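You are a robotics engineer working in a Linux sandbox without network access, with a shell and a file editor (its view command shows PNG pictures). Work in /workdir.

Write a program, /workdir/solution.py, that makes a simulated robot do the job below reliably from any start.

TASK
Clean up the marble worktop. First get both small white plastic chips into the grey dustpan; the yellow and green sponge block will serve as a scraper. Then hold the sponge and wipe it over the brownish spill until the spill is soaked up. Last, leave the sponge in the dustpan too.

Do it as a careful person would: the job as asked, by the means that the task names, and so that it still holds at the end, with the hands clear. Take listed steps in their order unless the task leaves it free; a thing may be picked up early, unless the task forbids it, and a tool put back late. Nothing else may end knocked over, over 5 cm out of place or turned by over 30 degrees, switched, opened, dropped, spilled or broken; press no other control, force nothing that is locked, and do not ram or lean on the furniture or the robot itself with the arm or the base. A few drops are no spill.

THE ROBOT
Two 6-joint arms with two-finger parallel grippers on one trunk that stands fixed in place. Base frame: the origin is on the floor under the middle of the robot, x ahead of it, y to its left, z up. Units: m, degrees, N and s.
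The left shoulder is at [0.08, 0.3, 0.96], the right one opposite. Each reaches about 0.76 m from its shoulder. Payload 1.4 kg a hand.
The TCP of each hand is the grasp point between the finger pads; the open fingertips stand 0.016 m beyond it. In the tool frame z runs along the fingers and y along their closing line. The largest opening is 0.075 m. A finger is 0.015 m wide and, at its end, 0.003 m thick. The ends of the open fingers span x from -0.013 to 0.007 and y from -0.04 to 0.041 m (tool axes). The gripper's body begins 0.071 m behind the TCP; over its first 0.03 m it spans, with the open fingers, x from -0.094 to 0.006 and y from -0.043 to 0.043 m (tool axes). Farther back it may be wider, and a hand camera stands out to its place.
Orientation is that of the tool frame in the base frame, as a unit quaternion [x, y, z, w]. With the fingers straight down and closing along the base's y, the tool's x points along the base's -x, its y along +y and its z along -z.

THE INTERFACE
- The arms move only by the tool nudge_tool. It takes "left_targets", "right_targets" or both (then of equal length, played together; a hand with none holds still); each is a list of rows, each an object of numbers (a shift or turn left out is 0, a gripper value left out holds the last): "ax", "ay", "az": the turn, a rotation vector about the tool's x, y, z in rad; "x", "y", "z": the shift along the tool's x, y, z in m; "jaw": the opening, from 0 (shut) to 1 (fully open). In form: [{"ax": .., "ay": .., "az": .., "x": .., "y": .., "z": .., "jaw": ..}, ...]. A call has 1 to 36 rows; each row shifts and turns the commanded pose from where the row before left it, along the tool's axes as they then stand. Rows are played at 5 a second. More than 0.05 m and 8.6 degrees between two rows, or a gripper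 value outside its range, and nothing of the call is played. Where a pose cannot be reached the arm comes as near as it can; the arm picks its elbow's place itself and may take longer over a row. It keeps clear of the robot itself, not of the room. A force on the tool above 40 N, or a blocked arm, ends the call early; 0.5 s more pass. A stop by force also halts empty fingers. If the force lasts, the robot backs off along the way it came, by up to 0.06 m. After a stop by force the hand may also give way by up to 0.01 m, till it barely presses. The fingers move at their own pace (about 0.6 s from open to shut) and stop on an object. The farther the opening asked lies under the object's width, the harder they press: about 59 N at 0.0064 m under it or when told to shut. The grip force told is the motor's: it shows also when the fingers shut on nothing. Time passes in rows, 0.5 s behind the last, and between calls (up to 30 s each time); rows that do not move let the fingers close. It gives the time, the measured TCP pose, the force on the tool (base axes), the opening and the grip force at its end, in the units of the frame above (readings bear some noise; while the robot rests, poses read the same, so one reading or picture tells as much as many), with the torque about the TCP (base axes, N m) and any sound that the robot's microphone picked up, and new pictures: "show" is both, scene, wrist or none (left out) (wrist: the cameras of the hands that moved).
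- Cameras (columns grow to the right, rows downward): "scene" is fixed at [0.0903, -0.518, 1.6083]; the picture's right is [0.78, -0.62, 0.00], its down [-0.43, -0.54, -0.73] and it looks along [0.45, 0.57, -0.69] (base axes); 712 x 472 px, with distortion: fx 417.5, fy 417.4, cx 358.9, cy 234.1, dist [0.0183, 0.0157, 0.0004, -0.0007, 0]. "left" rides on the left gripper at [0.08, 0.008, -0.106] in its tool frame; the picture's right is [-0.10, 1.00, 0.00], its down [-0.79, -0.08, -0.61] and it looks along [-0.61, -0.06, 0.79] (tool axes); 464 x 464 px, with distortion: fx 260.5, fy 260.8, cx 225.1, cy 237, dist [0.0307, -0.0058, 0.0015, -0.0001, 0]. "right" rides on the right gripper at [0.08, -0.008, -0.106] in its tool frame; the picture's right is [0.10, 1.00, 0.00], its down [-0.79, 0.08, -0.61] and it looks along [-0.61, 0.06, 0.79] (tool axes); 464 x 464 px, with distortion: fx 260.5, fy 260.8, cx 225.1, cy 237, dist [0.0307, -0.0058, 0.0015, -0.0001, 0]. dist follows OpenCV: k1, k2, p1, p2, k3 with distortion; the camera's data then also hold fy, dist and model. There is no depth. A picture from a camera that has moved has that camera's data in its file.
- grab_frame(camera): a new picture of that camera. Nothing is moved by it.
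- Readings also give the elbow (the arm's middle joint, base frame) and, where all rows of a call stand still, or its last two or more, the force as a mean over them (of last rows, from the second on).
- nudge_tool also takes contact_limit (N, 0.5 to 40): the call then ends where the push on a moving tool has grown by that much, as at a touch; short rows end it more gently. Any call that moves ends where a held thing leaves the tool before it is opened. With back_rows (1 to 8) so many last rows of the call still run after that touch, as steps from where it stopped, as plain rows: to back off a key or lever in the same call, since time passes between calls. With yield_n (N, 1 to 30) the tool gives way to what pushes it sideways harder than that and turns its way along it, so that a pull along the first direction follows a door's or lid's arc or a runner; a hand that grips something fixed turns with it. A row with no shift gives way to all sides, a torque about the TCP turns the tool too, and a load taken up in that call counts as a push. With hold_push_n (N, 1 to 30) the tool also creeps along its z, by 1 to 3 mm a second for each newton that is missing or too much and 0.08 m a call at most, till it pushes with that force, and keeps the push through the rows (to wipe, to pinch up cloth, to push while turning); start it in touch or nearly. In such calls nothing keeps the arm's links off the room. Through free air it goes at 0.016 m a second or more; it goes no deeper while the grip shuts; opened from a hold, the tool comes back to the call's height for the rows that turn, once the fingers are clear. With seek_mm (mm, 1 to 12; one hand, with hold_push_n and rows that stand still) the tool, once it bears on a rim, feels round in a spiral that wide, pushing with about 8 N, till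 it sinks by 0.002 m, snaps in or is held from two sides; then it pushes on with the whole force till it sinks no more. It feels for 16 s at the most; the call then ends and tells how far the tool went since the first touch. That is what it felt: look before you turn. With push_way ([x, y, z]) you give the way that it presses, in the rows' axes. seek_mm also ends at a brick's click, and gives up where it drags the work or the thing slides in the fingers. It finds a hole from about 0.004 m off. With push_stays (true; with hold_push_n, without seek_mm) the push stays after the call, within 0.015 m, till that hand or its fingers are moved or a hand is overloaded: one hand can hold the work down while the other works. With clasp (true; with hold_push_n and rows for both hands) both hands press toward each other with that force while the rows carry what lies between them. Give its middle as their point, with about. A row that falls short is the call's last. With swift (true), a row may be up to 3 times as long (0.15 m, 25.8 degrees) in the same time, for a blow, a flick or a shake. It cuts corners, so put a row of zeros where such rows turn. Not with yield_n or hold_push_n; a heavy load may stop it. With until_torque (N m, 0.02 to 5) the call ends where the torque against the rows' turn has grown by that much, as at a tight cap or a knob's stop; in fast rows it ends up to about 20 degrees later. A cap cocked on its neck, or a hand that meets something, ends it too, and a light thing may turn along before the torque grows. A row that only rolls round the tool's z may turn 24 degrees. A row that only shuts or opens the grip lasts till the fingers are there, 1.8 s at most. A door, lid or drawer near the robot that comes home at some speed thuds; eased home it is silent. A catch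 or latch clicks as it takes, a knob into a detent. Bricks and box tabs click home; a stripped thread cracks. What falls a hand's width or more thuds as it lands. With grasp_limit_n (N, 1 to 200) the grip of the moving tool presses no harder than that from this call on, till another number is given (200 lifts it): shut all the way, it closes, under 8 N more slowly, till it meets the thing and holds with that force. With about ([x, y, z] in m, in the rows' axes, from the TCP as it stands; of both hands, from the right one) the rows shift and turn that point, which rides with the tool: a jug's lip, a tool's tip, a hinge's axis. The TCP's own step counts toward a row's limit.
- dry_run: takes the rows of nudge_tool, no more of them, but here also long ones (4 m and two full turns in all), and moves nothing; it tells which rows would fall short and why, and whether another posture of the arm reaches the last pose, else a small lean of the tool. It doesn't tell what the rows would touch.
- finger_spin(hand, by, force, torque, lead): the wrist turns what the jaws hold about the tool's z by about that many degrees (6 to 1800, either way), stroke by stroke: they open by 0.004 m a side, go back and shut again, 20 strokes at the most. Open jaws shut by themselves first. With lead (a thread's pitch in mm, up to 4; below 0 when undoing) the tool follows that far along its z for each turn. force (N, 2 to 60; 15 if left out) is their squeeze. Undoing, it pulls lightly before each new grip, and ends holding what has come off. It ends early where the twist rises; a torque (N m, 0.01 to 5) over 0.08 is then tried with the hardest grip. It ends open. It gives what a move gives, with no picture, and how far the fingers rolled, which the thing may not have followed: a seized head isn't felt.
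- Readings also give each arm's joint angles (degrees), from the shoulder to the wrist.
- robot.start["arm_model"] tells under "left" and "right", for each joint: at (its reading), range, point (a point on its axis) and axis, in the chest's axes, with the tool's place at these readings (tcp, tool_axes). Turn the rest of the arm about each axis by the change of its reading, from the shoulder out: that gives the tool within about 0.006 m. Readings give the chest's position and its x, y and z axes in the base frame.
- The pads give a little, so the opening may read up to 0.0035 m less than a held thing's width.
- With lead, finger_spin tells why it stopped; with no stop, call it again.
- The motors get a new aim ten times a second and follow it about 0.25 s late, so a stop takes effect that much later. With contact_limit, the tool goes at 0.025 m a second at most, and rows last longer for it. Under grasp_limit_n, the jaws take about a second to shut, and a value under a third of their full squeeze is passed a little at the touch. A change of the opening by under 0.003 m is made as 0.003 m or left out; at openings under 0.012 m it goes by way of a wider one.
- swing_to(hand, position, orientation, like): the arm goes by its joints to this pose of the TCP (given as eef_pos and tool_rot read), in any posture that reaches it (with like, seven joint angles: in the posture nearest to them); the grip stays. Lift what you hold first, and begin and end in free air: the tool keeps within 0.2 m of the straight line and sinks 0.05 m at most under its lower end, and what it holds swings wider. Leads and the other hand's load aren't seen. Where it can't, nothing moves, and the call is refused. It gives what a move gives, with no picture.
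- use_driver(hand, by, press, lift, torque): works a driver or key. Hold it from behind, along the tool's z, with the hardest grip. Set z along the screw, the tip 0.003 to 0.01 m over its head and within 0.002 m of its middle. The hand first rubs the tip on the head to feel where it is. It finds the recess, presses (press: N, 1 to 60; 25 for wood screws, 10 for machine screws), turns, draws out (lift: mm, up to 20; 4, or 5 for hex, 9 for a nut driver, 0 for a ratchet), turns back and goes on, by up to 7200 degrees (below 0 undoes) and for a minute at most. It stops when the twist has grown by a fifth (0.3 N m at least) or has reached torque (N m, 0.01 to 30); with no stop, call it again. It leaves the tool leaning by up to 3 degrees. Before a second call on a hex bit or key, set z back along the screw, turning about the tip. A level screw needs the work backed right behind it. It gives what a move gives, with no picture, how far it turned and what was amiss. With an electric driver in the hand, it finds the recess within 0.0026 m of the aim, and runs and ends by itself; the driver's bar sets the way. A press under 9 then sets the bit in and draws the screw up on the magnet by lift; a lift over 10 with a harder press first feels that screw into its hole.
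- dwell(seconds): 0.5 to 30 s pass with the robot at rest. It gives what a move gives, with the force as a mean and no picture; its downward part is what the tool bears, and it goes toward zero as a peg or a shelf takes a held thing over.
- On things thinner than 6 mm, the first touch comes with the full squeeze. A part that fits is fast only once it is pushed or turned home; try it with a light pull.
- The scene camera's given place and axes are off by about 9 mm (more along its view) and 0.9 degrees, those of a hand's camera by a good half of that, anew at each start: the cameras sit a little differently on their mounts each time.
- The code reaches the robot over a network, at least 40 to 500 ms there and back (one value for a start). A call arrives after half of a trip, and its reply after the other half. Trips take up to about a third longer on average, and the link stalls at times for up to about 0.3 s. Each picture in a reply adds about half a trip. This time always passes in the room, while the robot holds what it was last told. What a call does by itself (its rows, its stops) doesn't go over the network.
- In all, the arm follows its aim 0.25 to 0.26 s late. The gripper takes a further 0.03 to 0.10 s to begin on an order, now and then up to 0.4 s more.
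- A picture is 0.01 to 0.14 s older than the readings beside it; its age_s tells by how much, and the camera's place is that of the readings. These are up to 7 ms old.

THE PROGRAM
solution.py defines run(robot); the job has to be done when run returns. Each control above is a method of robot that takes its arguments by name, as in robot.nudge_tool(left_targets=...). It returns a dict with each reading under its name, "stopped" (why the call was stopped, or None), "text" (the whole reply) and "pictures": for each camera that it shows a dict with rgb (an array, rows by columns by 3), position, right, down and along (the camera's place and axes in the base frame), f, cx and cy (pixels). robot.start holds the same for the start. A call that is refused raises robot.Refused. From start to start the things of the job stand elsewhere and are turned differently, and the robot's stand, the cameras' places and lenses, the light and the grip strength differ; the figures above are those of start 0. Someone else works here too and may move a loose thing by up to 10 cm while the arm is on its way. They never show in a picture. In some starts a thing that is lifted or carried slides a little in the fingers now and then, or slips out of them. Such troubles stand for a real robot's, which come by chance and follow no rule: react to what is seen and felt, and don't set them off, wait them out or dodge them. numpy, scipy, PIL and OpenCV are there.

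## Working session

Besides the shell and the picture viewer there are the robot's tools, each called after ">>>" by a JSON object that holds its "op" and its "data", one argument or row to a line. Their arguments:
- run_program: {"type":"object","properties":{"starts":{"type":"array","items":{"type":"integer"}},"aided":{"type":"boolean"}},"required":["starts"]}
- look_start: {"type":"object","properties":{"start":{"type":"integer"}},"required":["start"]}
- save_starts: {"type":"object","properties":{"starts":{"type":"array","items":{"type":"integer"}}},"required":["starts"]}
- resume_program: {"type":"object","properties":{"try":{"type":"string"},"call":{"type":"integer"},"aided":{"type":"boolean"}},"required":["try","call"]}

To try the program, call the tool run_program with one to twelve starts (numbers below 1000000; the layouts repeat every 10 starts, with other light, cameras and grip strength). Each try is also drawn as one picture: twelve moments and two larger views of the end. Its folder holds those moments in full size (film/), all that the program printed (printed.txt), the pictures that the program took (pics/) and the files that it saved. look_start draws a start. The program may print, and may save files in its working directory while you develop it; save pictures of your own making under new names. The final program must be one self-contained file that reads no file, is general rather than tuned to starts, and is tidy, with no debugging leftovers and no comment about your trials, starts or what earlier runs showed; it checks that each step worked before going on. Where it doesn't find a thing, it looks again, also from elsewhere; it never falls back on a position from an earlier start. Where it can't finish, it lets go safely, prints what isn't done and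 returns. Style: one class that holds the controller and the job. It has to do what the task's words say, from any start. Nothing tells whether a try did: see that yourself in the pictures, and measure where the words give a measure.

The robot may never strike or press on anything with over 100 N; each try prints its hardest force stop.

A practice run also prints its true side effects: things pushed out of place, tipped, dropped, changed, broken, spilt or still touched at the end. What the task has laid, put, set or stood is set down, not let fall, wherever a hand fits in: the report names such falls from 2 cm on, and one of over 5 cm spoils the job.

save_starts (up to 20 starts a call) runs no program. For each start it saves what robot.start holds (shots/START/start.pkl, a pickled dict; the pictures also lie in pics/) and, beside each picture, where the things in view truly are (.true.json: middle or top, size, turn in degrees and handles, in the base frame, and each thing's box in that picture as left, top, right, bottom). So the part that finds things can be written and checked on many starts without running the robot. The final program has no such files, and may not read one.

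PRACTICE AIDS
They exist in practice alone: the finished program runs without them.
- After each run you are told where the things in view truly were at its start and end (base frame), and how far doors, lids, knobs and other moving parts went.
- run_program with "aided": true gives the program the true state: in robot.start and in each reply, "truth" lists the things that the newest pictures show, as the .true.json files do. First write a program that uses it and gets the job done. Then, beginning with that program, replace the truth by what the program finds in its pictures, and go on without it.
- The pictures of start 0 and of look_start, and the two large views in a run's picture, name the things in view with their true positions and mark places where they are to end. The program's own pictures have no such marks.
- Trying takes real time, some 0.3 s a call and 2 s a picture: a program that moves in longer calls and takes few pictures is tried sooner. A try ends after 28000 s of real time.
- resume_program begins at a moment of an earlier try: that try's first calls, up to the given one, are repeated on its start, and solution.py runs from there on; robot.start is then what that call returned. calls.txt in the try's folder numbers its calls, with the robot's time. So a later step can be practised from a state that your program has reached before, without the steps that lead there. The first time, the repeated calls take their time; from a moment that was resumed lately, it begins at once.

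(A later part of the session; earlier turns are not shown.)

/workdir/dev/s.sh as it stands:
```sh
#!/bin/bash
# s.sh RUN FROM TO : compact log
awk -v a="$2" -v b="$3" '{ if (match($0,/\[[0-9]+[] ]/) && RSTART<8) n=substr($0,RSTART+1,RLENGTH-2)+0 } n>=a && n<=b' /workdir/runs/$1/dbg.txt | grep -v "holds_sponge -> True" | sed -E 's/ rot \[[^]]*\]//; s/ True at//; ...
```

>>> {"op": "run_program", "data": {
  "starts": [11,19,31,39,20,22,23,24,25,26,27,28],
  "aided": true
}}

```text
start 11: the program ran to its end; ended at 580 s after 357 calls; force stops 0; side effects: none; picture: runs/019_start11/film.png
truly, at the start (base frame, m): corner block middle [0.636, -0.285, 0.928], turned 59.0 degrees; dustpan middle [0.678, -0.06, 0.952], turned -180.0 degrees; corner block middle [0.546, -0.377, 0.928], turned 39.0 degrees; sponge middle [0.571, 0.269, 0.936]; work glove middle [0.796, 0.323, 0.929]; work glove middle [0.83, -0.23, 0.929]
truly, at the end (base frame, m): corner block middle [0.637, -0.049, 0.932], turned -99.0 degrees; dustpan middle [0.669, -0.061, 0.952], turned 180.0 degrees; corner block middle [0.618, -0.032, 0.932], turned 102.0 degrees; sponge middle [0.596, 0.013, 0.948]
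truly, parts that move: worktop drill direction switch slides from -4 (shut) to 4 (open) mm: 4 at the start, 4 to 4 on the way, 4 at the end; worktop drill trigger slides from 0 (shut) to 7 (open) mm: -0 at the start, -0 to -0 on the way, -0 at the end; top near drawer runner slides from 0 (shut) to 400 (open) mm: 0 at the start, 0 to 0 on the way, 0 at the end
undone 0 {'take_sponge': 5, 'scrape_once': 2, 'lift_pan_along': 5, 'wipe ': 2, 'holds_sponge -> False': 0, 'locate_sponge': 0, 'topple': 0} !! 5 []

start 19: the program ran to its end; ended at 603 s after 322 calls; force stops 0; side effects: none; picture: runs/019_start19/film.png
truly, at the start (base frame, m): corner block middle [0.597, -0.217, 0.928], turned -141.0 degrees; dustpan middle [0.628, -0.06, 0.952], turned -180.0 degrees; corner block middle [0.63, -0.27, 0.928], turned -66.0 degrees; sponge middle [0.526, 0.254, 0.936]; work glove middle [0.746, 0.323, 0.929]
truly, at the end (base frame, m): corner block middle [0.586, -0.073, 0.932], turned 100.0 degrees; dustpan middle [0.635, -0.062, 0.952], turned -178.0 degrees; corner block middle [0.566, -0.03, 0.932], turned -69.0 degrees; sponge middle [0.546, -0.11, 0.942]
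truly, parts that move: worktop drill direction switch slides from -4 (shut) to 4 (open) mm: 4 at the start, 4 to 4 on the way, 4 at the end; worktop drill trigger slides from 0 (shut) to 7 (open) mm: -0 at the start, -0 to -0 on the way, -0 at the end
undone 0 {'take_sponge': 5, 'scrape_once': 2, 'lift_pan_along': 4, 'wipe ': 2, 'holds_sponge -> False': 0, 'locate_sponge': 0, 'topple': 0} !! 1 []

start 31: the program ran to its end; ended at 649 s after 430 calls; force stops 0; side effects: none; picture: runs/019_start31/film.png
truly, at the start (base frame, m): corner block middle [0.636, -0.285, 0.928], turned 59.0 degrees; dustpan middle [0.678, -0.06, 0.952], turned -180.0 degrees; corner block middle [0.546, -0.377, 0.928], turned 39.0 degrees; sponge middle [0.571, 0.269, 0.936]; work glove middle [0.796, 0.323, 0.929]; work glove middle [0.83, -0.23, 0.929]
truly, at the end (base frame, m): corner block middle [0.622, -0.054, 0.932], turned -63.0 degrees; dustpan middle [0.679, -0.057, 0.952], turned -180.0 degrees; corner block middle [0.607, -0.061, 0.932], turned -64.0 degrees; sponge middle [0.616, 0.013, 0.94]
truly, parts that move: worktop drill direction switch slides from -4 (shut) to 4 (open) mm: 4 at the start, 4 to 4 on the way, 4 at the end; worktop drill trigger slides from 0 (shut) to 7 (open) mm: -0 at the start, -0 to -0 on the way, -0 at the end; top near drawer runner slides from 0 (shut) to 400 (open) mm: 0 at the start, 0 to 0 on the way, 0 at the end
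undone 0 {'take_sponge': 5, 'scrape_once': 5, 'lift_pan_along': 4, 'wipe ': 2, 'holds_sponge -> False': 0, 'locate_sponge': 0, 'topple': 0} !! 1 []

start 39: the program ran to its end; ended at 514 s after 320 calls; force stops 0; side effects: none; picture: runs/019_start39/film.png
truly, at the start (base frame, m): corner block middle [0.597, -0.217, 0.928], turned -141.0 degrees; dustpan middle [0.628, -0.06, 0.952], turned -180.0 degrees; corner block middle [0.63, -0.27, 0.928], turned -66.0 degrees; sponge middle [0.526, 0.254, 0.936]; work glove middle [0.746, 0.323, 0.929]
truly, at the end (base frame, m): corner block middle [0.582, -0.067, 0.932], turned 121.0 degrees; dustpan middle [0.636, -0.069, 0.952], turned -180.0 degrees; corner block middle [0.571, -0.033, 0.932], turned -79.0 degrees; sponge middle [0.555, -0.107, 0.941]
truly, parts that move: worktop drill direction switch slides from -4 (shut) to 4 (open) mm: 4 at the start, 4 to 4 on the way, 4 at the end; worktop drill trigger slides from 0 (shut) to 7 (open) mm: -0 at the start, -0 to -0 on the way, -0 at the end
undone 0 {'take_sponge': 5, 'scrape_once': 2, 'lift_pan_along': 4, 'wipe ': 2, 'holds_sponge -> False': 0, 'locate_sponge': 0, 'topple': 0} !! 2 []

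start 20: the program ran to its end; ended at 586 s after 352 calls; force stops 0; side effects: none; picture: runs/019_start20/film.png
truly, at the start (base frame, m): corner block middle [0.648, -0.13, 0.928], turned 149.0 degrees; dustpan middle [0.628, 0.04, 0.952], turned -180.0 degrees; corner block middle [0.648, -0.298, 0.928], turned 171.0 degrees; sponge middle [0.528, 0.438, 0.936]; top near drawer runner middle [0.705, -0.356, 0.818], slid to 0.0 (shut 0.0, open 0.4)
truly, at the end (base frame, m): corner block middle [0.589, 0.09, 0.932], turned 116.0 degrees; dustpan middle [0.628, 0.039, 0.952], turned -180.0 degrees; corner block middle [0.615, 0.074, 0.931], turned 118.0 degrees; sponge middle [0.569, 0.031, 0.94]
truly, parts that move: top near drawer runner slides from 0 (shut) to 400 (open) mm: 0 at the start, 0 to 0 on the way, 0 at the end; worktop drill trigger slides from 0 (shut) to 7 (open) mm: -0 at the start, -0 to -0 on the way, -0 at the end; worktop drill direction switch slides from -4 (shut) to 4 (open) mm: 4 at the start, 4 to 4 on the way, 4 at the end
undone 0 {'take_sponge': 5, 'scrape_once': 3, 'lift_pan_along': 4, 'wipe ': 2, 'holds_sponge -> False': 0, 'locate_sponge': 0, 'topple': 0} !! 3 []

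start 22: the program ran to its end; ended at 617 s after 330 calls; force stops 0; side effects: none; picture: runs/019_start22/film.png
truly, at the start (base frame, m): corner block middle [0.584, -0.17, 0.928], turned 69.0 degrees; dustpan middle [0.628, -0.01, 0.952], turned -180.0 degrees; corner block middle [0.619, -0.295, 0.928], turned -41.0 degrees; sponge middle [0.587, 0.327, 0.936]; work glove middle [0.746, 0.373, 0.929]
truly, at the end (base frame, m): corner block middle [0.59, -0.017, 0.932], turned -62.0 degrees; dustpan middle [0.63, -0.02, 0.952], turned -180.0 degrees; corner block middle [0.569, 0.025, 0.932], turned -90.0 degrees; sponge middle [0.546, -0.068, 0.941]
truly, parts that move: worktop drill trigger slides from 0 (shut) to 7 (open) mm: -0 at the start, -0 to -0 on the way, -0 at the end; worktop drill direction switch slides from -4 (shut) to 4 (open) mm: 4 at the start, 4 to 4 on the way, 4 at the end
undone 0 {'take_sponge': 5, 'scrape_once': 2, 'lift_pan_along': 4, 'wipe ': 2, 'holds_sponge -> False': 0, 'locate_sponge': 0, 'topple': 0} !! 1 []

start 23: the program ran to its end; ended at 534 s after 328 calls; force stops 0; side effects: none; picture: runs/019_start23/film.png
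truly, at the start (base frame, m): corner block middle [0.553, -0.315, 0.928], turned 73.0 degrees; dustpan middle [0.628, -0.01, 0.952], turned -180.0 degrees; corner block middle [0.624, -0.283, 0.928], turned 111.0 degrees; sponge middle [0.502, 0.409, 0.936]; work glove middle [0.746, 0.373, 0.929]
truly, at the end (base frame, m): corner block middle [0.598, -0.015, 0.932], turned -62.0 degrees; dustpan middle [0.635, -0.013, 0.952], turned -176.0 degrees; corner block middle [0.574, 0.027, 0.932], turned 100.0 degrees; sponge middle [0.551, -0.063, 0.942]
truly, parts that move: worktop drill trigger slides from 0 (shut) to 7 (open) mm: -0 at the start, -0 to -0 on the way, -0 at the end; worktop drill direction switch slides from -4 (shut) to 4 (open) mm: 4 at the start, 4 to 4 on the way, 4 at the end
undone 0 {'take_sponge': 5, 'scrape_once': 2, 'lift_pan_along': 4, 'wipe ': 2, 'holds_sponge -> False': 0, 'locate_sponge': 0, 'topple': 0} !! 3 []

start 24: the program ran to its end; ended at 566 s after 378 calls; force stops 0; side effects: none; picture: runs/019_start24/film.png
truly, at the start (base frame, m): corner block middle [0.48, -0.227, 0.928], turned -73.0 degrees; dustpan middle [0.628, -0.01, 0.952], turned -180.0 degrees; corner block middle [0.595, -0.157, 0.928], turned 168.0 degrees; sponge middle [0.565, 0.408, 0.936]; work glove middle [0.746, 0.373, 0.929]
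truly, at the end (base frame, m): corner block middle [0.557, -0.008, 0.932], turned -89.0 degrees; dustpan middle [0.627, -0.028, 0.952], turned 180.0 degrees; corner block middle [0.573, -0.024, 0.932], turned 91.0 degrees; sponge middle [0.539, -0.078, 0.942]
truly, parts that move: worktop drill direction switch slides from -4 (shut) to 4 (open) mm: 4 at the start, 4 to 4 on the way, 4 at the end; worktop drill trigger slides from 0 (shut) to 7 (open) mm: -0 at the start, -0 to -0 on the way, -0 at the end; top near drawer runner slides from 0 (shut) to 400 (open) mm: 0 at the start, 0 to 0 on the way, 0 at the end
undone 0 {'take_sponge': 6, 'scrape_once': 2, 'lift_pan_along': 4, 'wipe ': 2, 'holds_sponge -> False': 0, 'locate_sponge': 0, 'topple': 0} !! 1 []

start 25: the program ran to its end; ended at 540 s after 334 calls; force stops 0; side effects: none; picture: runs/019_start25/film.png
truly, at the start (base frame, m): corner block middle [0.661, -0.21, 0.928], turned -22.0 degrees; dustpan middle [0.628, -0.01, 0.952], turned -180.0 degrees; corner block middle [0.644, -0.325, 0.928], turned -76.0 degrees; sponge middle [0.496, 0.407, 0.936]
truly, at the end (base frame, m): corner block middle [0.554, 0.028, 0.932], turned 111.0 degrees; dustpan middle [0.618, -0.017, 0.952], turned -179.0 degrees; corner block middle [0.579, -0.009, 0.932], turned -62.0 degrees; sponge middle [0.521, -0.069, 0.942]
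truly, parts that move: worktop drill trigger slides from 0 (shut) to 7 (open) mm: -0 at the start, -0 to -0 on the way, -0 at the end; worktop drill direction switch slides from -4 (shut) to 4 (open) mm: 4 at the start, 4 to 4 on the way, 4 at the end
undone 0 {'take_sponge': 5, 'scrape_once': 2, 'lift_pan_along': 4, 'wipe ': 2, 'holds_sponge -> False': 0, 'locate_sponge': 0, 'topple': 0} !! 3 []

start 26: the program ran to its end; ended at 568 s after 321 calls; force stops 0; side effects: none; picture: runs/019_start26/film.png
truly, at the start (base frame, m): corner block middle [0.658, -0.285, 0.928], turned -128.0 degrees; dustpan middle [0.628, -0.01, 0.952], turned -180.0 degrees; corner block middle [0.463, -0.243, 0.928], turned -43.0 degrees; sponge middle [0.576, 0.402, 0.936]; work glove middle [0.746, 0.373, 0.929]
truly, at the end (base frame, m): corner block middle [0.591, -0.017, 0.932], turned 110.0 degrees; dustpan middle [0.624, -0.01, 0.952], turned 179.0 degrees; corner block middle [0.574, 0.031, 0.932], turned -85.0 degrees; sponge middle [0.539, -0.054, 0.941]
truly, parts that move: worktop drill direction switch slides from -4 (shut) to 4 (open) mm: 4 at the start, 4 to 4 on the way, 4 at the end; worktop drill trigger slides from 0 (shut) to 7 (open) mm: -0 at the start, -0 to -0 on the way, -0 at the end; top near drawer runner slides from 0 (shut) to 400 (open) mm: 0 at the start, 0 to 0 on the way, 0 at the end
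undone 0 {'take_sponge': 5, 'scrape_once': 2, 'lift_pan_along': 4, 'wipe ': 2, 'holds_sponge -> False': 0, 'locate_sponge': 0, 'topple': 0} !! 2 []

start 27: the program ran to its end; ended at 533 s after 345 calls; force stops 0; side effects: none; picture: runs/019_start27/film.png
truly, at the start (base frame, m): corner block middle [0.47, -0.252, 0.928], turned -84.0 degrees; dustpan middle [0.628, -0.01, 0.952], turned -180.0 degrees; corner block middle [0.532, -0.324, 0.928], turned -94.0 degrees; sponge middle [0.561, 0.324, 0.936]; work glove middle [0.746, 0.373, 0.929]
truly, at the end (base frame, m): corner block middle [0.572, -0.016, 0.932], turned -95.0 degrees; dustpan middle [0.627, -0.025, 0.952], turned 180.0 degrees; corner block middle [0.562, 0.029, 0.932], turned -24.0 degrees; sponge middle [0.536, -0.075, 0.942]
truly, parts that move: worktop drill trigger slides from 0 (shut) to 7 (open) mm: -0 at the start, -0 to -0 on the way, -0 at the end; top near drawer runner slides from 0 (shut) to 400 (open) mm: 0 at the start, 0 to 0 on the way, 0 at the end; worktop drill direction switch slides from -4 (shut) to 4 (open) mm: 4 at the start, 4 to 4 on the way, 4 at the end
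undone 0 {'take_sponge': 5, 'scrape_once': 2, 'lift_pan_along': 4, 'wipe ': 2, 'holds_sponge -> False': 0, 'locate_sponge': 0, 'topple': 0} !! 3 []

start 28: the program ran to its end; ended at 463 s after 298 calls; force stops 0; side effects: none; picture: runs/019_start28/film.png
truly, at the start (base frame, m): corner block middle [0.52, -0.132, 0.928], turned 75.0 degrees; dustpan middle [0.628, 0.04, 0.952], turned -180.0 degrees; corner block middle [0.544, -0.175, 0.928], turned 11.0 degrees; sponge middle [0.496, 0.41, 0.936]; top near drawer runner middle [0.705, -0.356, 0.818], slid to 0.0 (shut 0.0, open 0.4)
truly, at the end (base frame, m): corner block middle [0.519, 0.135, 0.932], turned 128.0 degrees; dustpan middle [0.623, 0.034, 0.952], turned 179.0 degrees; corner block middle [0.575, 0.063, 0.932], turned -73.0 degrees; sponge middle [0.562, -0.002, 0.94]
truly, parts that move: top near drawer runner slides from 0 (shut) to 400 (open) mm: 0 at the start, 0 to 0 on the way, 0 at the end; worktop drill direction switch slides from -4 (shut) to 4 (open) mm: 4 at the start, 4 to 4 on the way, 4 at the end; worktop drill trigger slides from 0 (shut) to 7 (open) mm: -0 at the start, -0 to -0 on the way, -0 at the end
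undone 0 {'take_sponge': 5, 'scrape_once': 1, 'lift_pan_along': 4, 'wipe ': 2, 'holds_sponge -> False': 0, 'locate_sponge': 0, 'topple': 0} !! 0 []
```

View /workdir/runs/019_start11/film.png

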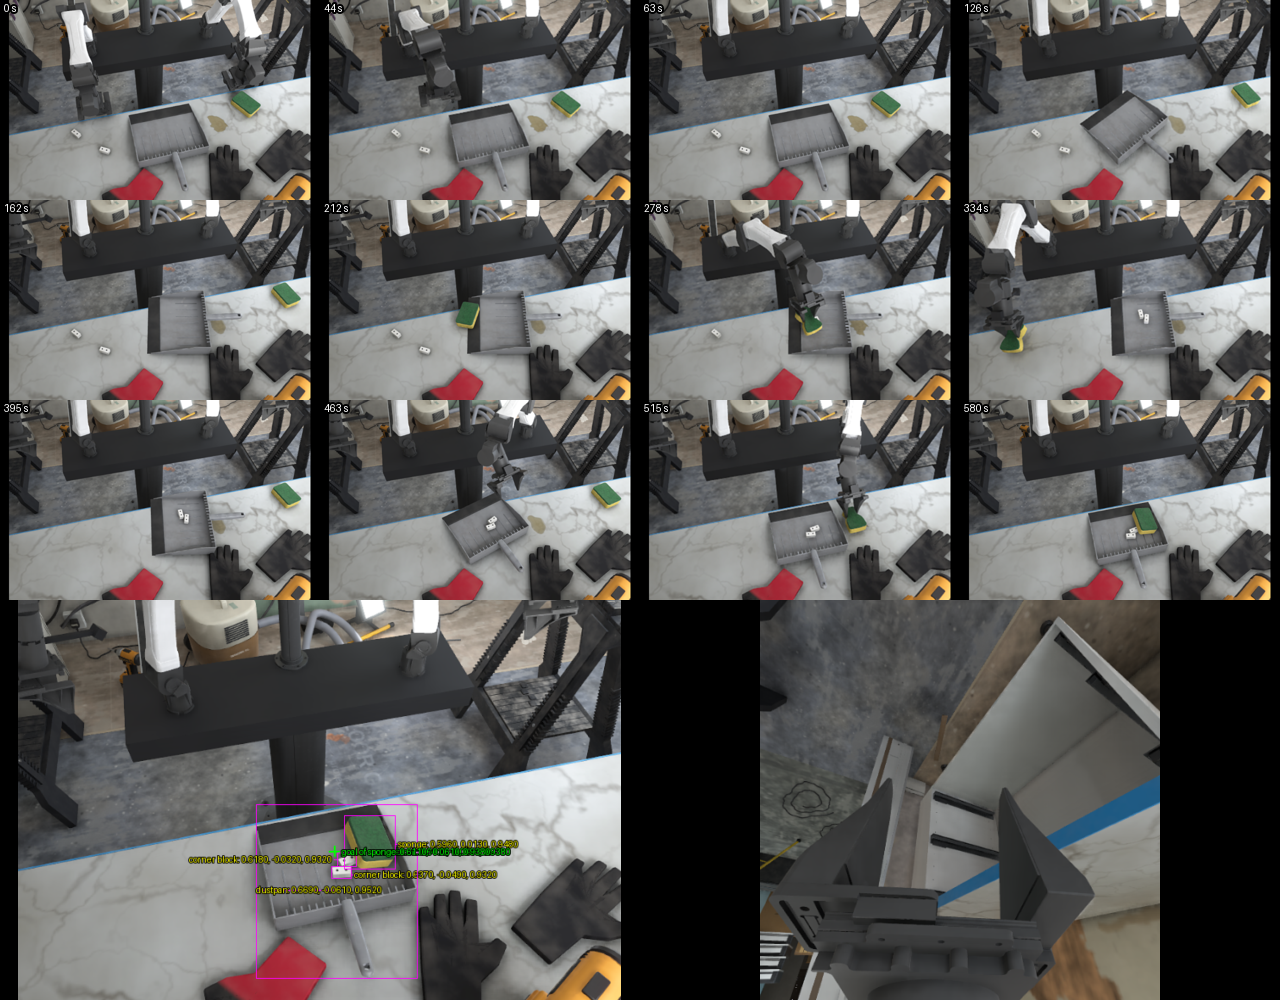

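```bash
cd /workdir/dev; ./s.sh 019_start11 320 360; grep -h '!!' ../runs/019_*/dbg.txt | cut -c1-220
```

```text
 [320] l [0.576 0.112 0.94] err [23. -4. -4.] F [9.0, -3.4, 5.0] w 0.0368
 [321] l [0.558 0.134 0.937] err [5. -2. -3.] F [7.6, -1.9, 5.3] w 0.0368
 [322] l [0.553 0.157 0.937] err [-0. 1. 0.] F [7.3, -1.3, 5.2] w 0.0368
 [323] l False at [0.527 0.164 0.951] err [-25. 7. -34.] F [-5.6, 2.4, -1.7] w 0.0365
 [324] l [0.551 0.156 0.972] err [-2. -1. -13.] F [1.1, 1.2, -1.2] w 0.0365
 [325] l [0.555 0.155 0.99] err [2. -2. 6.] F [7.0, -1.1, 1.8] w 0.0365
 T sponge [0.583, 0.162, 0.98] 1.0
[326 528s] lookout left <(747, 3)>
 [327] l [0.545 0.443 0.978] err [1. -0. -4.] F [6.7, 1.5, 2.3] w 0.0365
 T sponge [0.57, 0.444, 0.965] 0.985
[329] spill_in -> [] 
[329 531s] wipe <(747, 3)>
 [330] l [0.542 0.443 1.026] err [-3. 0. 2.] F [-3.7, -1.2, -3.5] w 0.0365
 [331] l [0.555 0.116 1.031] err [-0. 0. 7.] F [-4.8, 3.6, -4.5] w 0.0365
 [332] l [0.555 0.116 0.963] err [-0. -0. -12.] F [-1.8, 2.0, -2.6] w 0.0365
 T sponge [0.583, 0.124, 0.953] 0.973
 [334] l [0.556 0.116 0.961] err [1. -0. 4.] F [5.8, -3.2, 1.4] w 0.0365
 [335] l press [0.559 0.115 0.945] F [4.8, -2.8, 3.6] w 0.0367
 [336] l [0.578 0.113 0.94] err [23. -3. -5.] F [8.2, -2.0, 4.6] w 0.0368
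 [337] l [0.559 0.134 0.936] err [4. -2. -4.] F [6.6, -1.8, 5.3] w 0.0368
 [338] l [0.555 0.156 0.937] err [0. 0. 0.] F [8.5, -1.6, 6.4] w 0.0368
 [339] l False at [0.53 0.164 0.95] err [-25. 8. -35.] F [-6.6, 3.3, -2.9] w 0.0365
 [340] l [0.553 0.156 0.972] err [-2. -0. -13.] F [-0.1, 0.4, -2.6] w 0.0365
 [341] l [0.555 0.156 0.985] err [0. -0. -0.] F [-3.2, 2.1, -3.5] w 0.0365
 T sponge [0.583, 0.162, 0.974] 0.994
[342 556s] lookout left <(747, 3)>
 [343] l [0.546 0.44 0.983] err [2. -3. 1.] F [8.6, 2.7, 3.3] w 0.0365
 T sponge [0.571, 0.442, 0.97] 0.989
[345] spill_in -> [] 
[345] spot_in_pan -> [0.585 -0.001 -0.75] 
[345 560s] place_sponge left 0.5845 -0.0006107 -0.75
 [346] l [0.545 0.441 1.025] err [-1. 1. 1.] F [-3.2, -2.5, -3.8] w 0.0365
 [347] l [0.531 0.014 1.033] err [-2. -1. 9.] F [-8.7, 8.0, -6.1] w 0.0365
 [348] l [0.557 -0. 0.976] err [-2. -0. 1.] F [-2.0, 0.8, 0.0] w 0.0365
 T sponge [0.585, 0.01, 0.967] 0.988
 [350] l [0.561 -0.003 0.958] err [2. -3. -2.] F [5.0, -4.3, 3.4] w 0.0365
 [351] l [0.561 -0.002 0.952] err [3. -1. 4.] F [6.8, -6.3, 4.6] w 0.0366
 [351 569s] let_go left
 [352] jaws -> 0.0746 
 [353] l [0.549 0.009 0.976] err [0. 1. -19.] F [-0.5, -1.3, -2.1] w 0.0746
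 [354] l [0.547 0.008 1.001] err [-2. -0. 6.] F [11.1, -7.5, 4.5] w 0.0746
 T sponge [0.595, 0.013, 0.948] 0.972
 [355] sight_sponge -> {at=[0.592 0.018 0.929], yaw=1.167, lean=[0.353 -0.015], standing=False, whole=True, misfit=0.002688, doubt=0.005665} 
[356] l [0.534 0.016 1.02] err [0. 1. -5.] F [-0.2, 1.1, -3.1] w 0.0746
[357] l [0.166 0.529 1.027] err [-0. 3. 2.] F [3.0, 4.7, 4.3] w 0.0746
mounts {'left': array([-0.002, 0.002, -0.006]), 'right': array([0.007, 0.004, -0.006])} leans {'left': array([-14.772, 3.524, 14.931]), 'right': array
  !! 15 None ['left hand out of reach, approached as far as the arm can: row 2 (row 2: joint 4 at its end (1 is at the shoulder); short by 0.006 m and 0.0 degrees)', "left joints allow a turn about the tool's z of: [130.
  !! 18 None ["left hand out of reach, approached as far as the arm can: row 1 (row 1: the arm can't take that pose from this posture; short by 0.0 m and 6.0 degrees)", "left joints allow a turn about the tool's z of: [1
  !! 32 None ["right hand out of reach, approached as far as the arm can: row 1 (row 1: the arm can't take that pose from this posture; short by 0.0 m and 6.0 degrees)", "right joints allow a turn about the tool's z of: 
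    !! 238 stopped in row 2 (left hand): the held thing left the tool; the commanded pose is now the measured one ["left joints allow a turn about the tool's z of: [130.0, -100.0]", 'stopped in row 2 (left hand): the hel
   !! 261 stopped in row 12 (right hand): the held thing left the tool; the commanded pose is now the measured one ["right joints allow a turn about the tool's z of: [120.0, -110.0]", 'stopped in row 12 (right hand): the
   !! 275 stopped in row 3 (left hand): the held thing left the tool; the commanded pose is now the measured one ["left joints allow a turn about the tool's z of: [110.0, -130.0]", 'stopped in row 3 (left hand): the held
    !! 41 stopped in row 3 (left hand): the held thing left the tool; the commanded pose is now the measured one ["left joints allow a turn about the tool's z of: [160.0, -80.0]", 'stopped in row 3 (left hand): the held 
    !! 105 stopped in row 3 (left hand): the held thing left the tool; the commanded pose is now the measured one ["left joints allow a turn about the tool's z of: [110.0, -130.0]", 'stopped in row 3 (left hand): the hel
   !! 142 stopped in row 3 (right hand): the held thing left the tool; the commanded pose is now the measured one ["right joints allow a turn about the tool's z of: [70.0, -160.0]", 'stopped in row 3 (right hand): the he
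  !! 107 stopped in row 1 (left hand): the held thing left the tool; the commanded pose is now the measured one ["left joints allow a turn about the tool's z of: [110.0, -130.0]", 'stopped in row 1 (left hand): the held 
    !! 105 stopped in row 3 (left hand): the held thing left the tool; the commanded pose is now the measured one ["left joints allow a turn about the tool's z of: [110.0, -130.0]", 'stopped in row 3 (left hand): the hel
   !! 140 stopped in row 3 (right hand): the held thing left the tool; the commanded pose is now the measured one ["right joints allow a turn about the tool's z of: [80.0, -160.0]", 'stopped in row 3 (right hand): the he
   !! 285 stopped in row 2 (left hand): the held thing left the tool; the commanded pose is now the measured one ["left joints allow a turn about the tool's z of: [110.0, -130.0]", 'stopped in row 2 (left hand): the held
   !! 69 stopped in row 5 (left hand): the held thing left the tool; the commanded pose is now the measured one ["left joints allow a turn about the tool's z of: [180.0, -60.0]", 'stopped in row 5 (left hand): the held t
   !! 79 None ["left hand out of reach, approached as far as the arm can: row 1 (row 1: the arm can't take that pose from this posture; short by 0.0 m and 5.0 degrees)", "left joints allow a turn about the tool's z of: [
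   !! 275 None ["left hand out of reach, approached as far as the arm can: row 1 (row 1: the arm can't take that pose from this posture; short by 0.0 m and 7.0 degrees)", "left joints allow a turn about the tool's z of: 
   !! 276 None ["left hand out of reach, approached as far as the arm can: row 3 (row 3: the arm can't take that pose from this posture; short by 0.019 m and 0.0 degrees)", "left joints allow a turn about the tool's z of
    !! 44 stopped in row 3 (left hand): the held thing left the tool; the commanded pose is now the measured one ["left joints allow a turn about the tool's z of: [50.0, -40.0]", 'stopped in row 3 (left hand): the held t
   !! 137 stopped in row 3 (right hand): the held thing left the tool; the commanded pose is now the measured one ["right joints allow a turn about the tool's z of: [70.0, -160.0]", 'stopped in row 3 (right hand): the he
  !! 111 stopped in row 1 (left hand): the held thing left the tool; the commanded pose is now the measured one ["left joints allow a turn about the tool's z of: [110.0, -130.0]", 'stopped in row 1 (left hand): the held 
   !! 151 stopped in row 3 (right hand): the held thing left the tool; the commanded pose is now the measured one ["right joints allow a turn about the tool's z of: [80.0, -160.0]", 'stopped in row 3 (right hand): the he
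   !! 299 stopped in row 3 (left hand): the held thing left the tool; the commanded pose is now the measured one ["left joints allow a turn about the tool's z of: [110.0, -130.0]", 'stopped in row 3 (left hand): the held
   !! 367 None ["left hand out of reach, approached as far as the arm can: row 1 (row 1: the arm can't take that pose from this posture; short by 0.0 m and 5.0 degrees)", "left joints allow a turn about the tool's z of: 
    !! 48 stopped in row 3 (left hand): the held thing left the tool; the commanded pose is now the measured one ["left joints allow a turn about the tool's z of: [120.0, -110.0]", 'stopped in row 3 (left hand): the held
   !! 278 stopped in row 3 (left hand): the held thing left the tool; the commanded pose is now the measured one ["left joints allow a turn about the tool's z of: [110.0, -130.0]", 'stopped in row 3 (left hand): the held
```

```bash
cd /workdir/dev; ./s.sh 019_start11 232 280; echo; ./s.sh 019_start19 36 46; echo; ./s.sh 019_start20 136 146;  ./s.sh 019_start20 280 290; grep -h '^mounts' ../runs/019_*/dbg.txt | sed 's/array//g' | cut -c1-330
```

```text
 [232] sight_sponge -> {at=[0.517 -0.128 0.922], yaw=150.8, lean=[0.001 -0.013], standing=False, whole=True, misfit=0.002007, doubt=0.002076} 
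 [232 367s] grip_sponge left -29.17 (45, 0.026)
 [233] l [0.496 -0.117 0.974] err [2. -2. 1.] F [8.0, -7.6, 3.7] w 0.0745
 [234] sight_sponge -> {at=[0.518 -0.127 0.922], yaw=-29.37, lean=[0.001 -0.], standing=False, whole=True, misfit=0.002457, doubt=0.002419} 
 [235] l [0.494 -0.114 0.939] err [-1. 1. -8.] F [4.5, -4.0, 1.2] w 0.0745
 [236] l [0.495 -0.115 0.942] err [-0. -0. -4.] F [6.1, -6.2, 1.2] w 0.0745
 [237] l [0.495 -0.115 0.949] err [0. -0. 3.] F [7.6, -8.2, 2.2] w 0.0745
 !! 238 stopped in row 2 (left hand): the held thing left the tool; the commanded pose is now the measured one ["left joints allow a turn about the to
 [238] jaws -> 0.0359 
 [239] l [0.494 -0.115 0.989] err [-1. 1. -1.] F [-9.4, 10.0, -5.5] w 0.0359
 T sponge [0.523, -0.111, 0.971] 0.991
 [241] l [0.476 -0.096 1.033] err [3. -2. -2.] F [0.2, 1.0, -1.5] w 0.0359
 [242] l [0.542 0.446 1.032] err [-2. 0. -3.] F [4.8, 2.2, 3.5] w 0.0359
 [243] l [0.544 0.446 0.986] err [-0. 1. 0.] F [7.6, 2.4, 2.2] w 0.0359
 T sponge [0.569, 0.445, 0.968] 0.989
 [245] l [0.544 0.446 0.968] err [1. 0. -1.] F [5.5, 1.2, 1.5] w 0.0359
 [246] l [0.543 0.446 0.959] err [-0. 1. 3.] F [1.4, 0.3, 1.2] w 0.0359
 [246 387s] let_go left
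 [247] jaws -> 0.0749 
 [248] l [0.544 0.445 0.99] err [0. -0. -5.] F [-1.6, -0.9, -3.3] w 0.0749
 T sponge [0.568, 0.444, 0.936] 0.952
 [249] sight_sponge -> {at=[0.568 0.45 0.92], yaw=190.7, lean=[0.017 0.037], standing=False, whole=True, misfit=0.001727, doubt=0.002034} 
[249 390s] move_pan 
 [250] l [0.543 0.445 1.031] err [-1. -0. 6.] F [-4.2, -1.9, -3.6] w 0.0749
 [251] l [0.168 0.528 1.029] err [2. 2. 4.] F [1.8, 3.2, 2.8] w 0.0749
 [252] find_pan -> [0.591 0.008 78.75] 0.55 
 [253] r [0.463 -0.014 1.013] err [1. -2. 3.] F [2.5, 1.0, 2.3] w 0.075
 [254] r [0.462 -0.011 1.] err [-0. 1. 2.] F [3.7, 2.0, 4.1] w 0.075
 [255] find_pan -> [0.591 0.008 78.75] 0.55 
 [255 403s] lift_pan_along right (0.11, 44) ([0.591 0.008 78.75], [0.568 -0.014 68.812], [0.56 -0.016 58.875], [0.557 -0.024 48.938])
 [256] r [0.47 0.032 0.952] err [-1. 0. 1.] F [1.5, -0.5, 1.2] w 0.075
 [257] r [0.472 0.033 0.943] err [1. 1. 0.] F [3.1, 0.8, 1.1] w 0.075
 [258] jaws -> 0.0028 
 [259] r [0.466 0.028 0.963] err [-5. -4. -11.] F [-6.8, -3.6, -3.4] w 0.0028
 [260] r [0.466 0.029 0.966] err [-5. -3. -7.] F [-11.5, -6.1, -6.4] w 0.0028
 !! 261 stopped in row 12 (right hand): the held thing left the tool; the commanded pose is now the measured one ["right joints allow a turn about the
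 [261] r False at [0.467 0.059 0.979] err [2. 3. 6.] F [0.2, 0.1, 0.4] w 0.0
 [262] jaws -> 0.0746 
 [263] r [0.455 0.046 0.993] err [2. 4. -2.] F [5.1, 4.9, 1.0] w 0.0746
 [264] r [0.452 0.043 1.024] err [-3. -3. -1.] F [-2.4, -2.1, -2.8] w 0.0746
 [265] r [0.17 -0.53 1.026] err [5. -4. 1.] F [2.0, -3.2, 3.7] w 0.0746
 T corner [0.561, -0.001, 0.932] -45.0 1 [0.924, 0.94]
 T dustpa [0.597, 0.02, 0.952] -128.0 0 [0.92, 0.984] C=[0.559 -0.028 0.952]
 T corner [0.535, -0.006, 0.932] 152.0 1 [0.924, 0.94]
 [266] find_pan -> [0.569 -0.025 50.938] 0.51 
 [267] r [0.437 0.002 1.01] err [1. -3. 0.] F [-6.8, -3.6, -2.9] w 0.0746
 [268] r [0.44 0.007 1.004] err [4. 2. 7.] F [0.0, -0.4, 2.4] w 0.0746
 [269] find_pan -> [0.568 -0.025 51.188] 0.42 
 [269 431s] lift_pan_along right (0.095, 45) ([0.569 -0.025 50.938], [0.558 -0.038 42.323], [0.562 -0.064 33.708], [0.57 -0.058 25.094])
 [270] r [0.459 0.039 0.943] err [-5. -1. -7.] F [-2.4, -3.6, 1.2] w 0.0746
 [271] r [0.465 0.042 0.951] err [0. 2. 2.] F [-1.1, -1.4, -0.2] w 0.0746
 [272] r [0.467 0.042 0.948] err [2. 2. 7.] F [-0.3, -1.5, 1.5] w 0.0746
 [273] jaws -> 0.0028 
 [274] r [0.46 0.038 0.956] err [-4. -3. -16.] F [-4.6, -3.6, -4.4] w 0.0028
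 [275] r [0.459 0.038 0.962] err [-6. -2. -10.] F [-0.5, -1.5, -4.2] w 0.0028
 [276] r [0.478 0.032 0.972] err [-3. 2. 1.] F [-5.6, -4.4, -4.5] w 0.0028
 [277] r [0.539 0.067 0.976] err [7. 0. 4.] F [-10.5, -11.3, -7.6] w 0.0028
 [278] r [0.535 0.067 0.95] err [3. -0. -6.] F [8.6, 8.0, -0.1] w 0.0028
 [279] r [0.535 0.067 0.95] err [0. 1. 8.] F [7.7, 6.2, 2.2] w 0.0028
 [280] jaws -> 0.0746 

 [36] sight_sponge -> {at=[0.527 0.256 0.92], yaw=-1.568, lean=[-0.001 0.001], standing=False, whole=True, misfit=0.001617, doubt=0.001535} 
 [36 57s] grip_sponge left -1.568 (36, 0.012)
 [37] l [0.515 0.256 0.971] err [1. 0. 0.] F [4.6, -0.5, 3.0] w 0.075
 [38] sight_sponge -> {at=[0.527 0.255 0.92], yaw=-1.643, lean=[0. -0.], standing=False, whole=True, misfit=0.001903, doubt=0.001818} 
 [39] l [0.515 0.258 0.948] err [1. 2. 4.] F [1.7, -1.2, 2.2] w 0.075
 [40] l [0.515 0.256 0.945] err [0. 1. 1.] F [-1.5, 0.3, 1.1] w 0.075
 [41] jaws -> 0.0375 
 [42] l [0.513 0.256 0.969] err [-5. 1. -12.] F [0.4, 0.1, -1.2] w 0.0366
 T sponge [0.523, 0.256, 0.956] 0.976
 [44] l [0.514 0.256 0.985] err [2. -0. 3.] F [0.2, 0.5, -2.5] w 0.0366
 [45] l [0.502 0.444 0.987] err [-1. -4. 4.] F [-2.3, -2.0, -1.7] w 0.0366
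 [46] l [0.505 0.448 0.981] err [2. 0. 5.] F [0.0, -1.0, 0.5] w 0.0366
 T sponge [0.517, 0.447, 0.969] 0.988

 [136] sight_sponge -> {at=[0.497 -0.062 0.92], yaw=-13.62, lean=[-0.002 0.], standing=False, whole=True, misfit=0.002205, doubt=0.0021} 
 [136 212s] grip_sponge right -13.62 (42, 0.012)
 [137] r [0.485 -0.059 0.971] err [-0. -0. -0.] F [0.1, 1.0, -0.9] w 0.075
 [138] sight_sponge -> {at=[0.497 -0.063 0.919], yaw=-13.73, lean=[0.001 0.], standing=False, whole=True, misfit=0.002821, doubt=0.002699} 
 [139] r [0.485 -0.059 0.949] err [-1. 1. 5.] F [0.7, 1.0, 1.3] w 0.075
 [140] r [0.486 -0.06 0.944] err [0. -0. 0.] F [0.8, 3.0, 1.2] w 0.075
 [141] jaws -> 0.0378 
 !! 142 stopped in row 3 (right hand): the held thing left the tool; the commanded pose is now the measured one ["right joints allow a turn about the 
 [142] r False at [0.483 -0.061 0.961] err [-5. -1. -18.] F [1.2, 0.1, 1.5] w 0.0372
 T sponge [0.492, -0.064, 0.95] 0.969
[143 221s] lookout right <(12, 3)>
 [144] r [0.482 -0.062 0.979] err [-1. -1. -2.] F [-4.0, -3.5, -2.9] w 0.0353
 [145] r [0.509 -0.444 0.978] err [2. 3. -3.] F [3.3, -0.1, 0.7] w 0.0353
 T sponge [0.516, -0.445, 0.963] 0.983
 [280] r [0.166 -0.525 1.032] err [1. 1. 7.] F [2.9, -1.8, 2.8] w 0.0745
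 T corner [0.489, 0.112, 0.932] 154.0 1 [0.924, 0.94]
 T dustpa [0.551, 0.096, 0.952] -143.0 0 [0.92, 0.984] C=[0.502 0.059 0.952]
 T corner [0.518, 0.116, 0.932] 155.0 1 [0.924, 0.94]
 [281] find_pan -> [0.507 0.065 39.083] 0.70 
 [282] l [0.408 0.141 1.011] err [-2. -3. 1.] F [0.4, 0.6, 0.0] w 0.075
 [283] l [0.412 0.143 1.001] err [1. -2. 1.] F [0.7, -1.9, 1.8] w 0.075
 [284] find_pan -> [0.507 0.065 39.333] 0.70 
 [284 475s] lift_pan_along left (0.13, 36) ([0.507 0.065 39.083], [0.515 0.051 29.125], [0.527 0.059 19.167], [0.543 0.079 9.208])
 [285] l [0.446 0.176 0.956] err [1. 3. 3.] F [0.0, -1.3, 1.2] w 0.075
 [286] l [0.447 0.173 0.946] err [1. 0. 1.] F [-1.2, 0.2, 1.5] w 0.075
 [287] jaws -> 0.0027 
 [288] l [0.435 0.179 0.96] err [-11. 6. -16.] F [-1.0, 0.6, -3.7] w 0.0027
 [289] l [0.441 0.175 0.969] err [-5. 2. -7.] F [-0.3, 0.0, -5.6] w 0.0027
 [290] l [0.503 0.182 0.985] err [-3. 2. 10.] F [-9.3, 3.7, -6.9] w 0.0027
mounts {'left': ([-0.002,  0.002, -0.006]), 'right': ([ 0.007,  0.004, -0.006])} leans {'left': ([-14.772,   3.524,  14.931]), 'right': ([ 7.168, -0.29 , -4.874])} sinks {'left': np.float64(0.02), 'right': np.float64(0.014373948684208826)} scene [-0.008  0.008 -0.007  0.007  0.006  0.004] edge 0.49925000000000014 disp [ 0.008  0
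mounts {'left': ([-0.004,  0.007,  0.003]), 'right': ([ 0.007, -0.005, -0.002])} leans {'left': ([-1.519, -1.941,  1.521]), 'right': ([ 2.8  , -3.049, -1.639])} sinks {'left': np.float64(0.02), 'right': np.float64(0.0034271977938256093)} scene [-0.003 -0.021 -0.     0.001  0.    -0.001] edge 0.44050000000000006 disp [ 0.006 -0.0
mounts {'left': ([ 0.002, -0.004, -0.002]), 'right': ([ 0.002, -0.003, -0.004])} leans {'left': ([-0.99 , -4.098,  0.716]), 'right': ([ 1.142, -3.489, -0.792])} sinks {'left': np.float64(0.004307969855731231), 'right': np.float64(0.0019840751148364477)} scene [0.    0.01  0.01  0.002 0.007 0.004] edge 0.44900000000000007 disp [-
mounts {'left': ([-0., -0., -0.]), 'right': ([-0.   , -0.001, -0.007])} leans {'left': ([ 0.362, -5.279,  0.081]), 'right': ([-1.68 ,  0.299,  1.224])} sinks {'left': np.float64(0.006727002163542384), 'right': np.float64(0.008420925851970074)} scene [-0.006 -0.012 -0.012 -0.015 -0.001 -0.009] edge 0.44700000000000006 disp [-0.00
mounts {'left': ([ 0.002,  0.003, -0.   ]), 'right': ([-0.002, -0.001, -0.001])} leans {'left': ([-0.041, -3.576,  0.245]), 'right': ([-0.54 , -1.617,  0.429])} sinks {'left': np.float64(0.010619814516097836), 'right': np.float64(0.006593710258884444)} scene [-0.001 -0.005 -0.006 -0.001 -0.005 -0.008] edge 0.44900000000000007 di
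mounts {'left': ([ 0.007, -0.003, -0.001]), 'right': ([ 0.005,  0.003, -0.007])} leans {'left': ([ 0.084, -3.994,  0.349]), 'right': ([ 2.833,  1.263, -1.997])} sinks {'left': np.float64(0.008187564575691697), 'right': np.float64(0.012788864749391782)} scene [-0.005 -0.019 -0.017 -0.005 -0.003 -0.008] edge 0.44900000000000007 di
mounts {'left': ([-0.005,  0.002, -0.001]), 'right': ([-0.008, -0.006, -0.   ])} leans {'left': ([ 1.562, -7.389, -1.309]), 'right': ([ 3.387,  0.099, -2.499])} sinks {'left': np.float64(0.0006893225772824918), 'right': np.float64(0.009982873525683056)} scene [ 0.007 -0.011 -0.006 -0.006 -0.008  0.001] edge 0.4372500000000001 di
mounts {'left': ([-0.006,  0.002, -0.003]), 'right': ([-0.004, -0.002, -0.001])} leans {'left': ([-2.076, -0.618,  2.203]), 'right': ([-1.198, -2.731,  0.994])} sinks {'left': np.float64(0.019083267132818826), 'right': np.float64(0.001491336352259287)} scene [ 0.007  0.004  0.005 -0.005 -0.004 -0.004] edge 0.4462500000000001 dis
mounts {'left': ([-0.003, -0.004,  0.001]), 'right': ([-0.   , -0.001, -0.002])} leans {'left': ([-1.679, -5.874,  1.358]), 'right': ([-0.687, -0.782,  0.482])} sinks {'left': np.float64(0.006145853904485632), 'right': np.float64(0.007139588798331986)} scene [-0.001 -0.011 -0.008 -0.001  0.008 -0.007] edge 0.4372500000000001 dis
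mounts {'left': ([ 0.001, -0.004,  0.005]), 'right': ([ 0.   , -0.004, -0.007])} leans {'left': ([-0.548, -2.15 ,  0.566]), 'right': ([ 1.156, -4.018, -0.808])} sinks {'left': np.float64(0.006803235143279962), 'right': np.float64(0.000805783833196072)} scene [-0.006  0.004 -0.006  0.007  0.011  0.003] edge 0.44300000000000006 di
mounts {'left': ([0.005, 0.004, 0.004]), 'right': ([-0.003, -0.002, -0.001])} leans {'left': ([-2.556,  2.695,  2.283]), 'right': ([ 9.974,  0.198, -7.182])} sinks {'left': np.float64(0.02), 'right': np.float64(0.016188116917665307)} scene [-0.004 -0.002 -0.004 -0.013  0.005 -0.001] edge 0.4970000000000001 disp [ 0.006  0.027 -0
mounts {'left': ([ 0.006,  0.001, -0.008]), 'right': ([-0.003,  0.   ,  0.01 ])} leans {'left': ([ 0.392,  0.048, -0.442]), 'right': ([ 2.097, -2.429, -1.329])} sinks {'left': np.float64(0.004776705573195761), 'right': np.float64(0.003631392032813374)} scene [ 0.004 -0.01   0.003 -0.012 -0.004 -0.016] edge 0.44700000000000006 di
```

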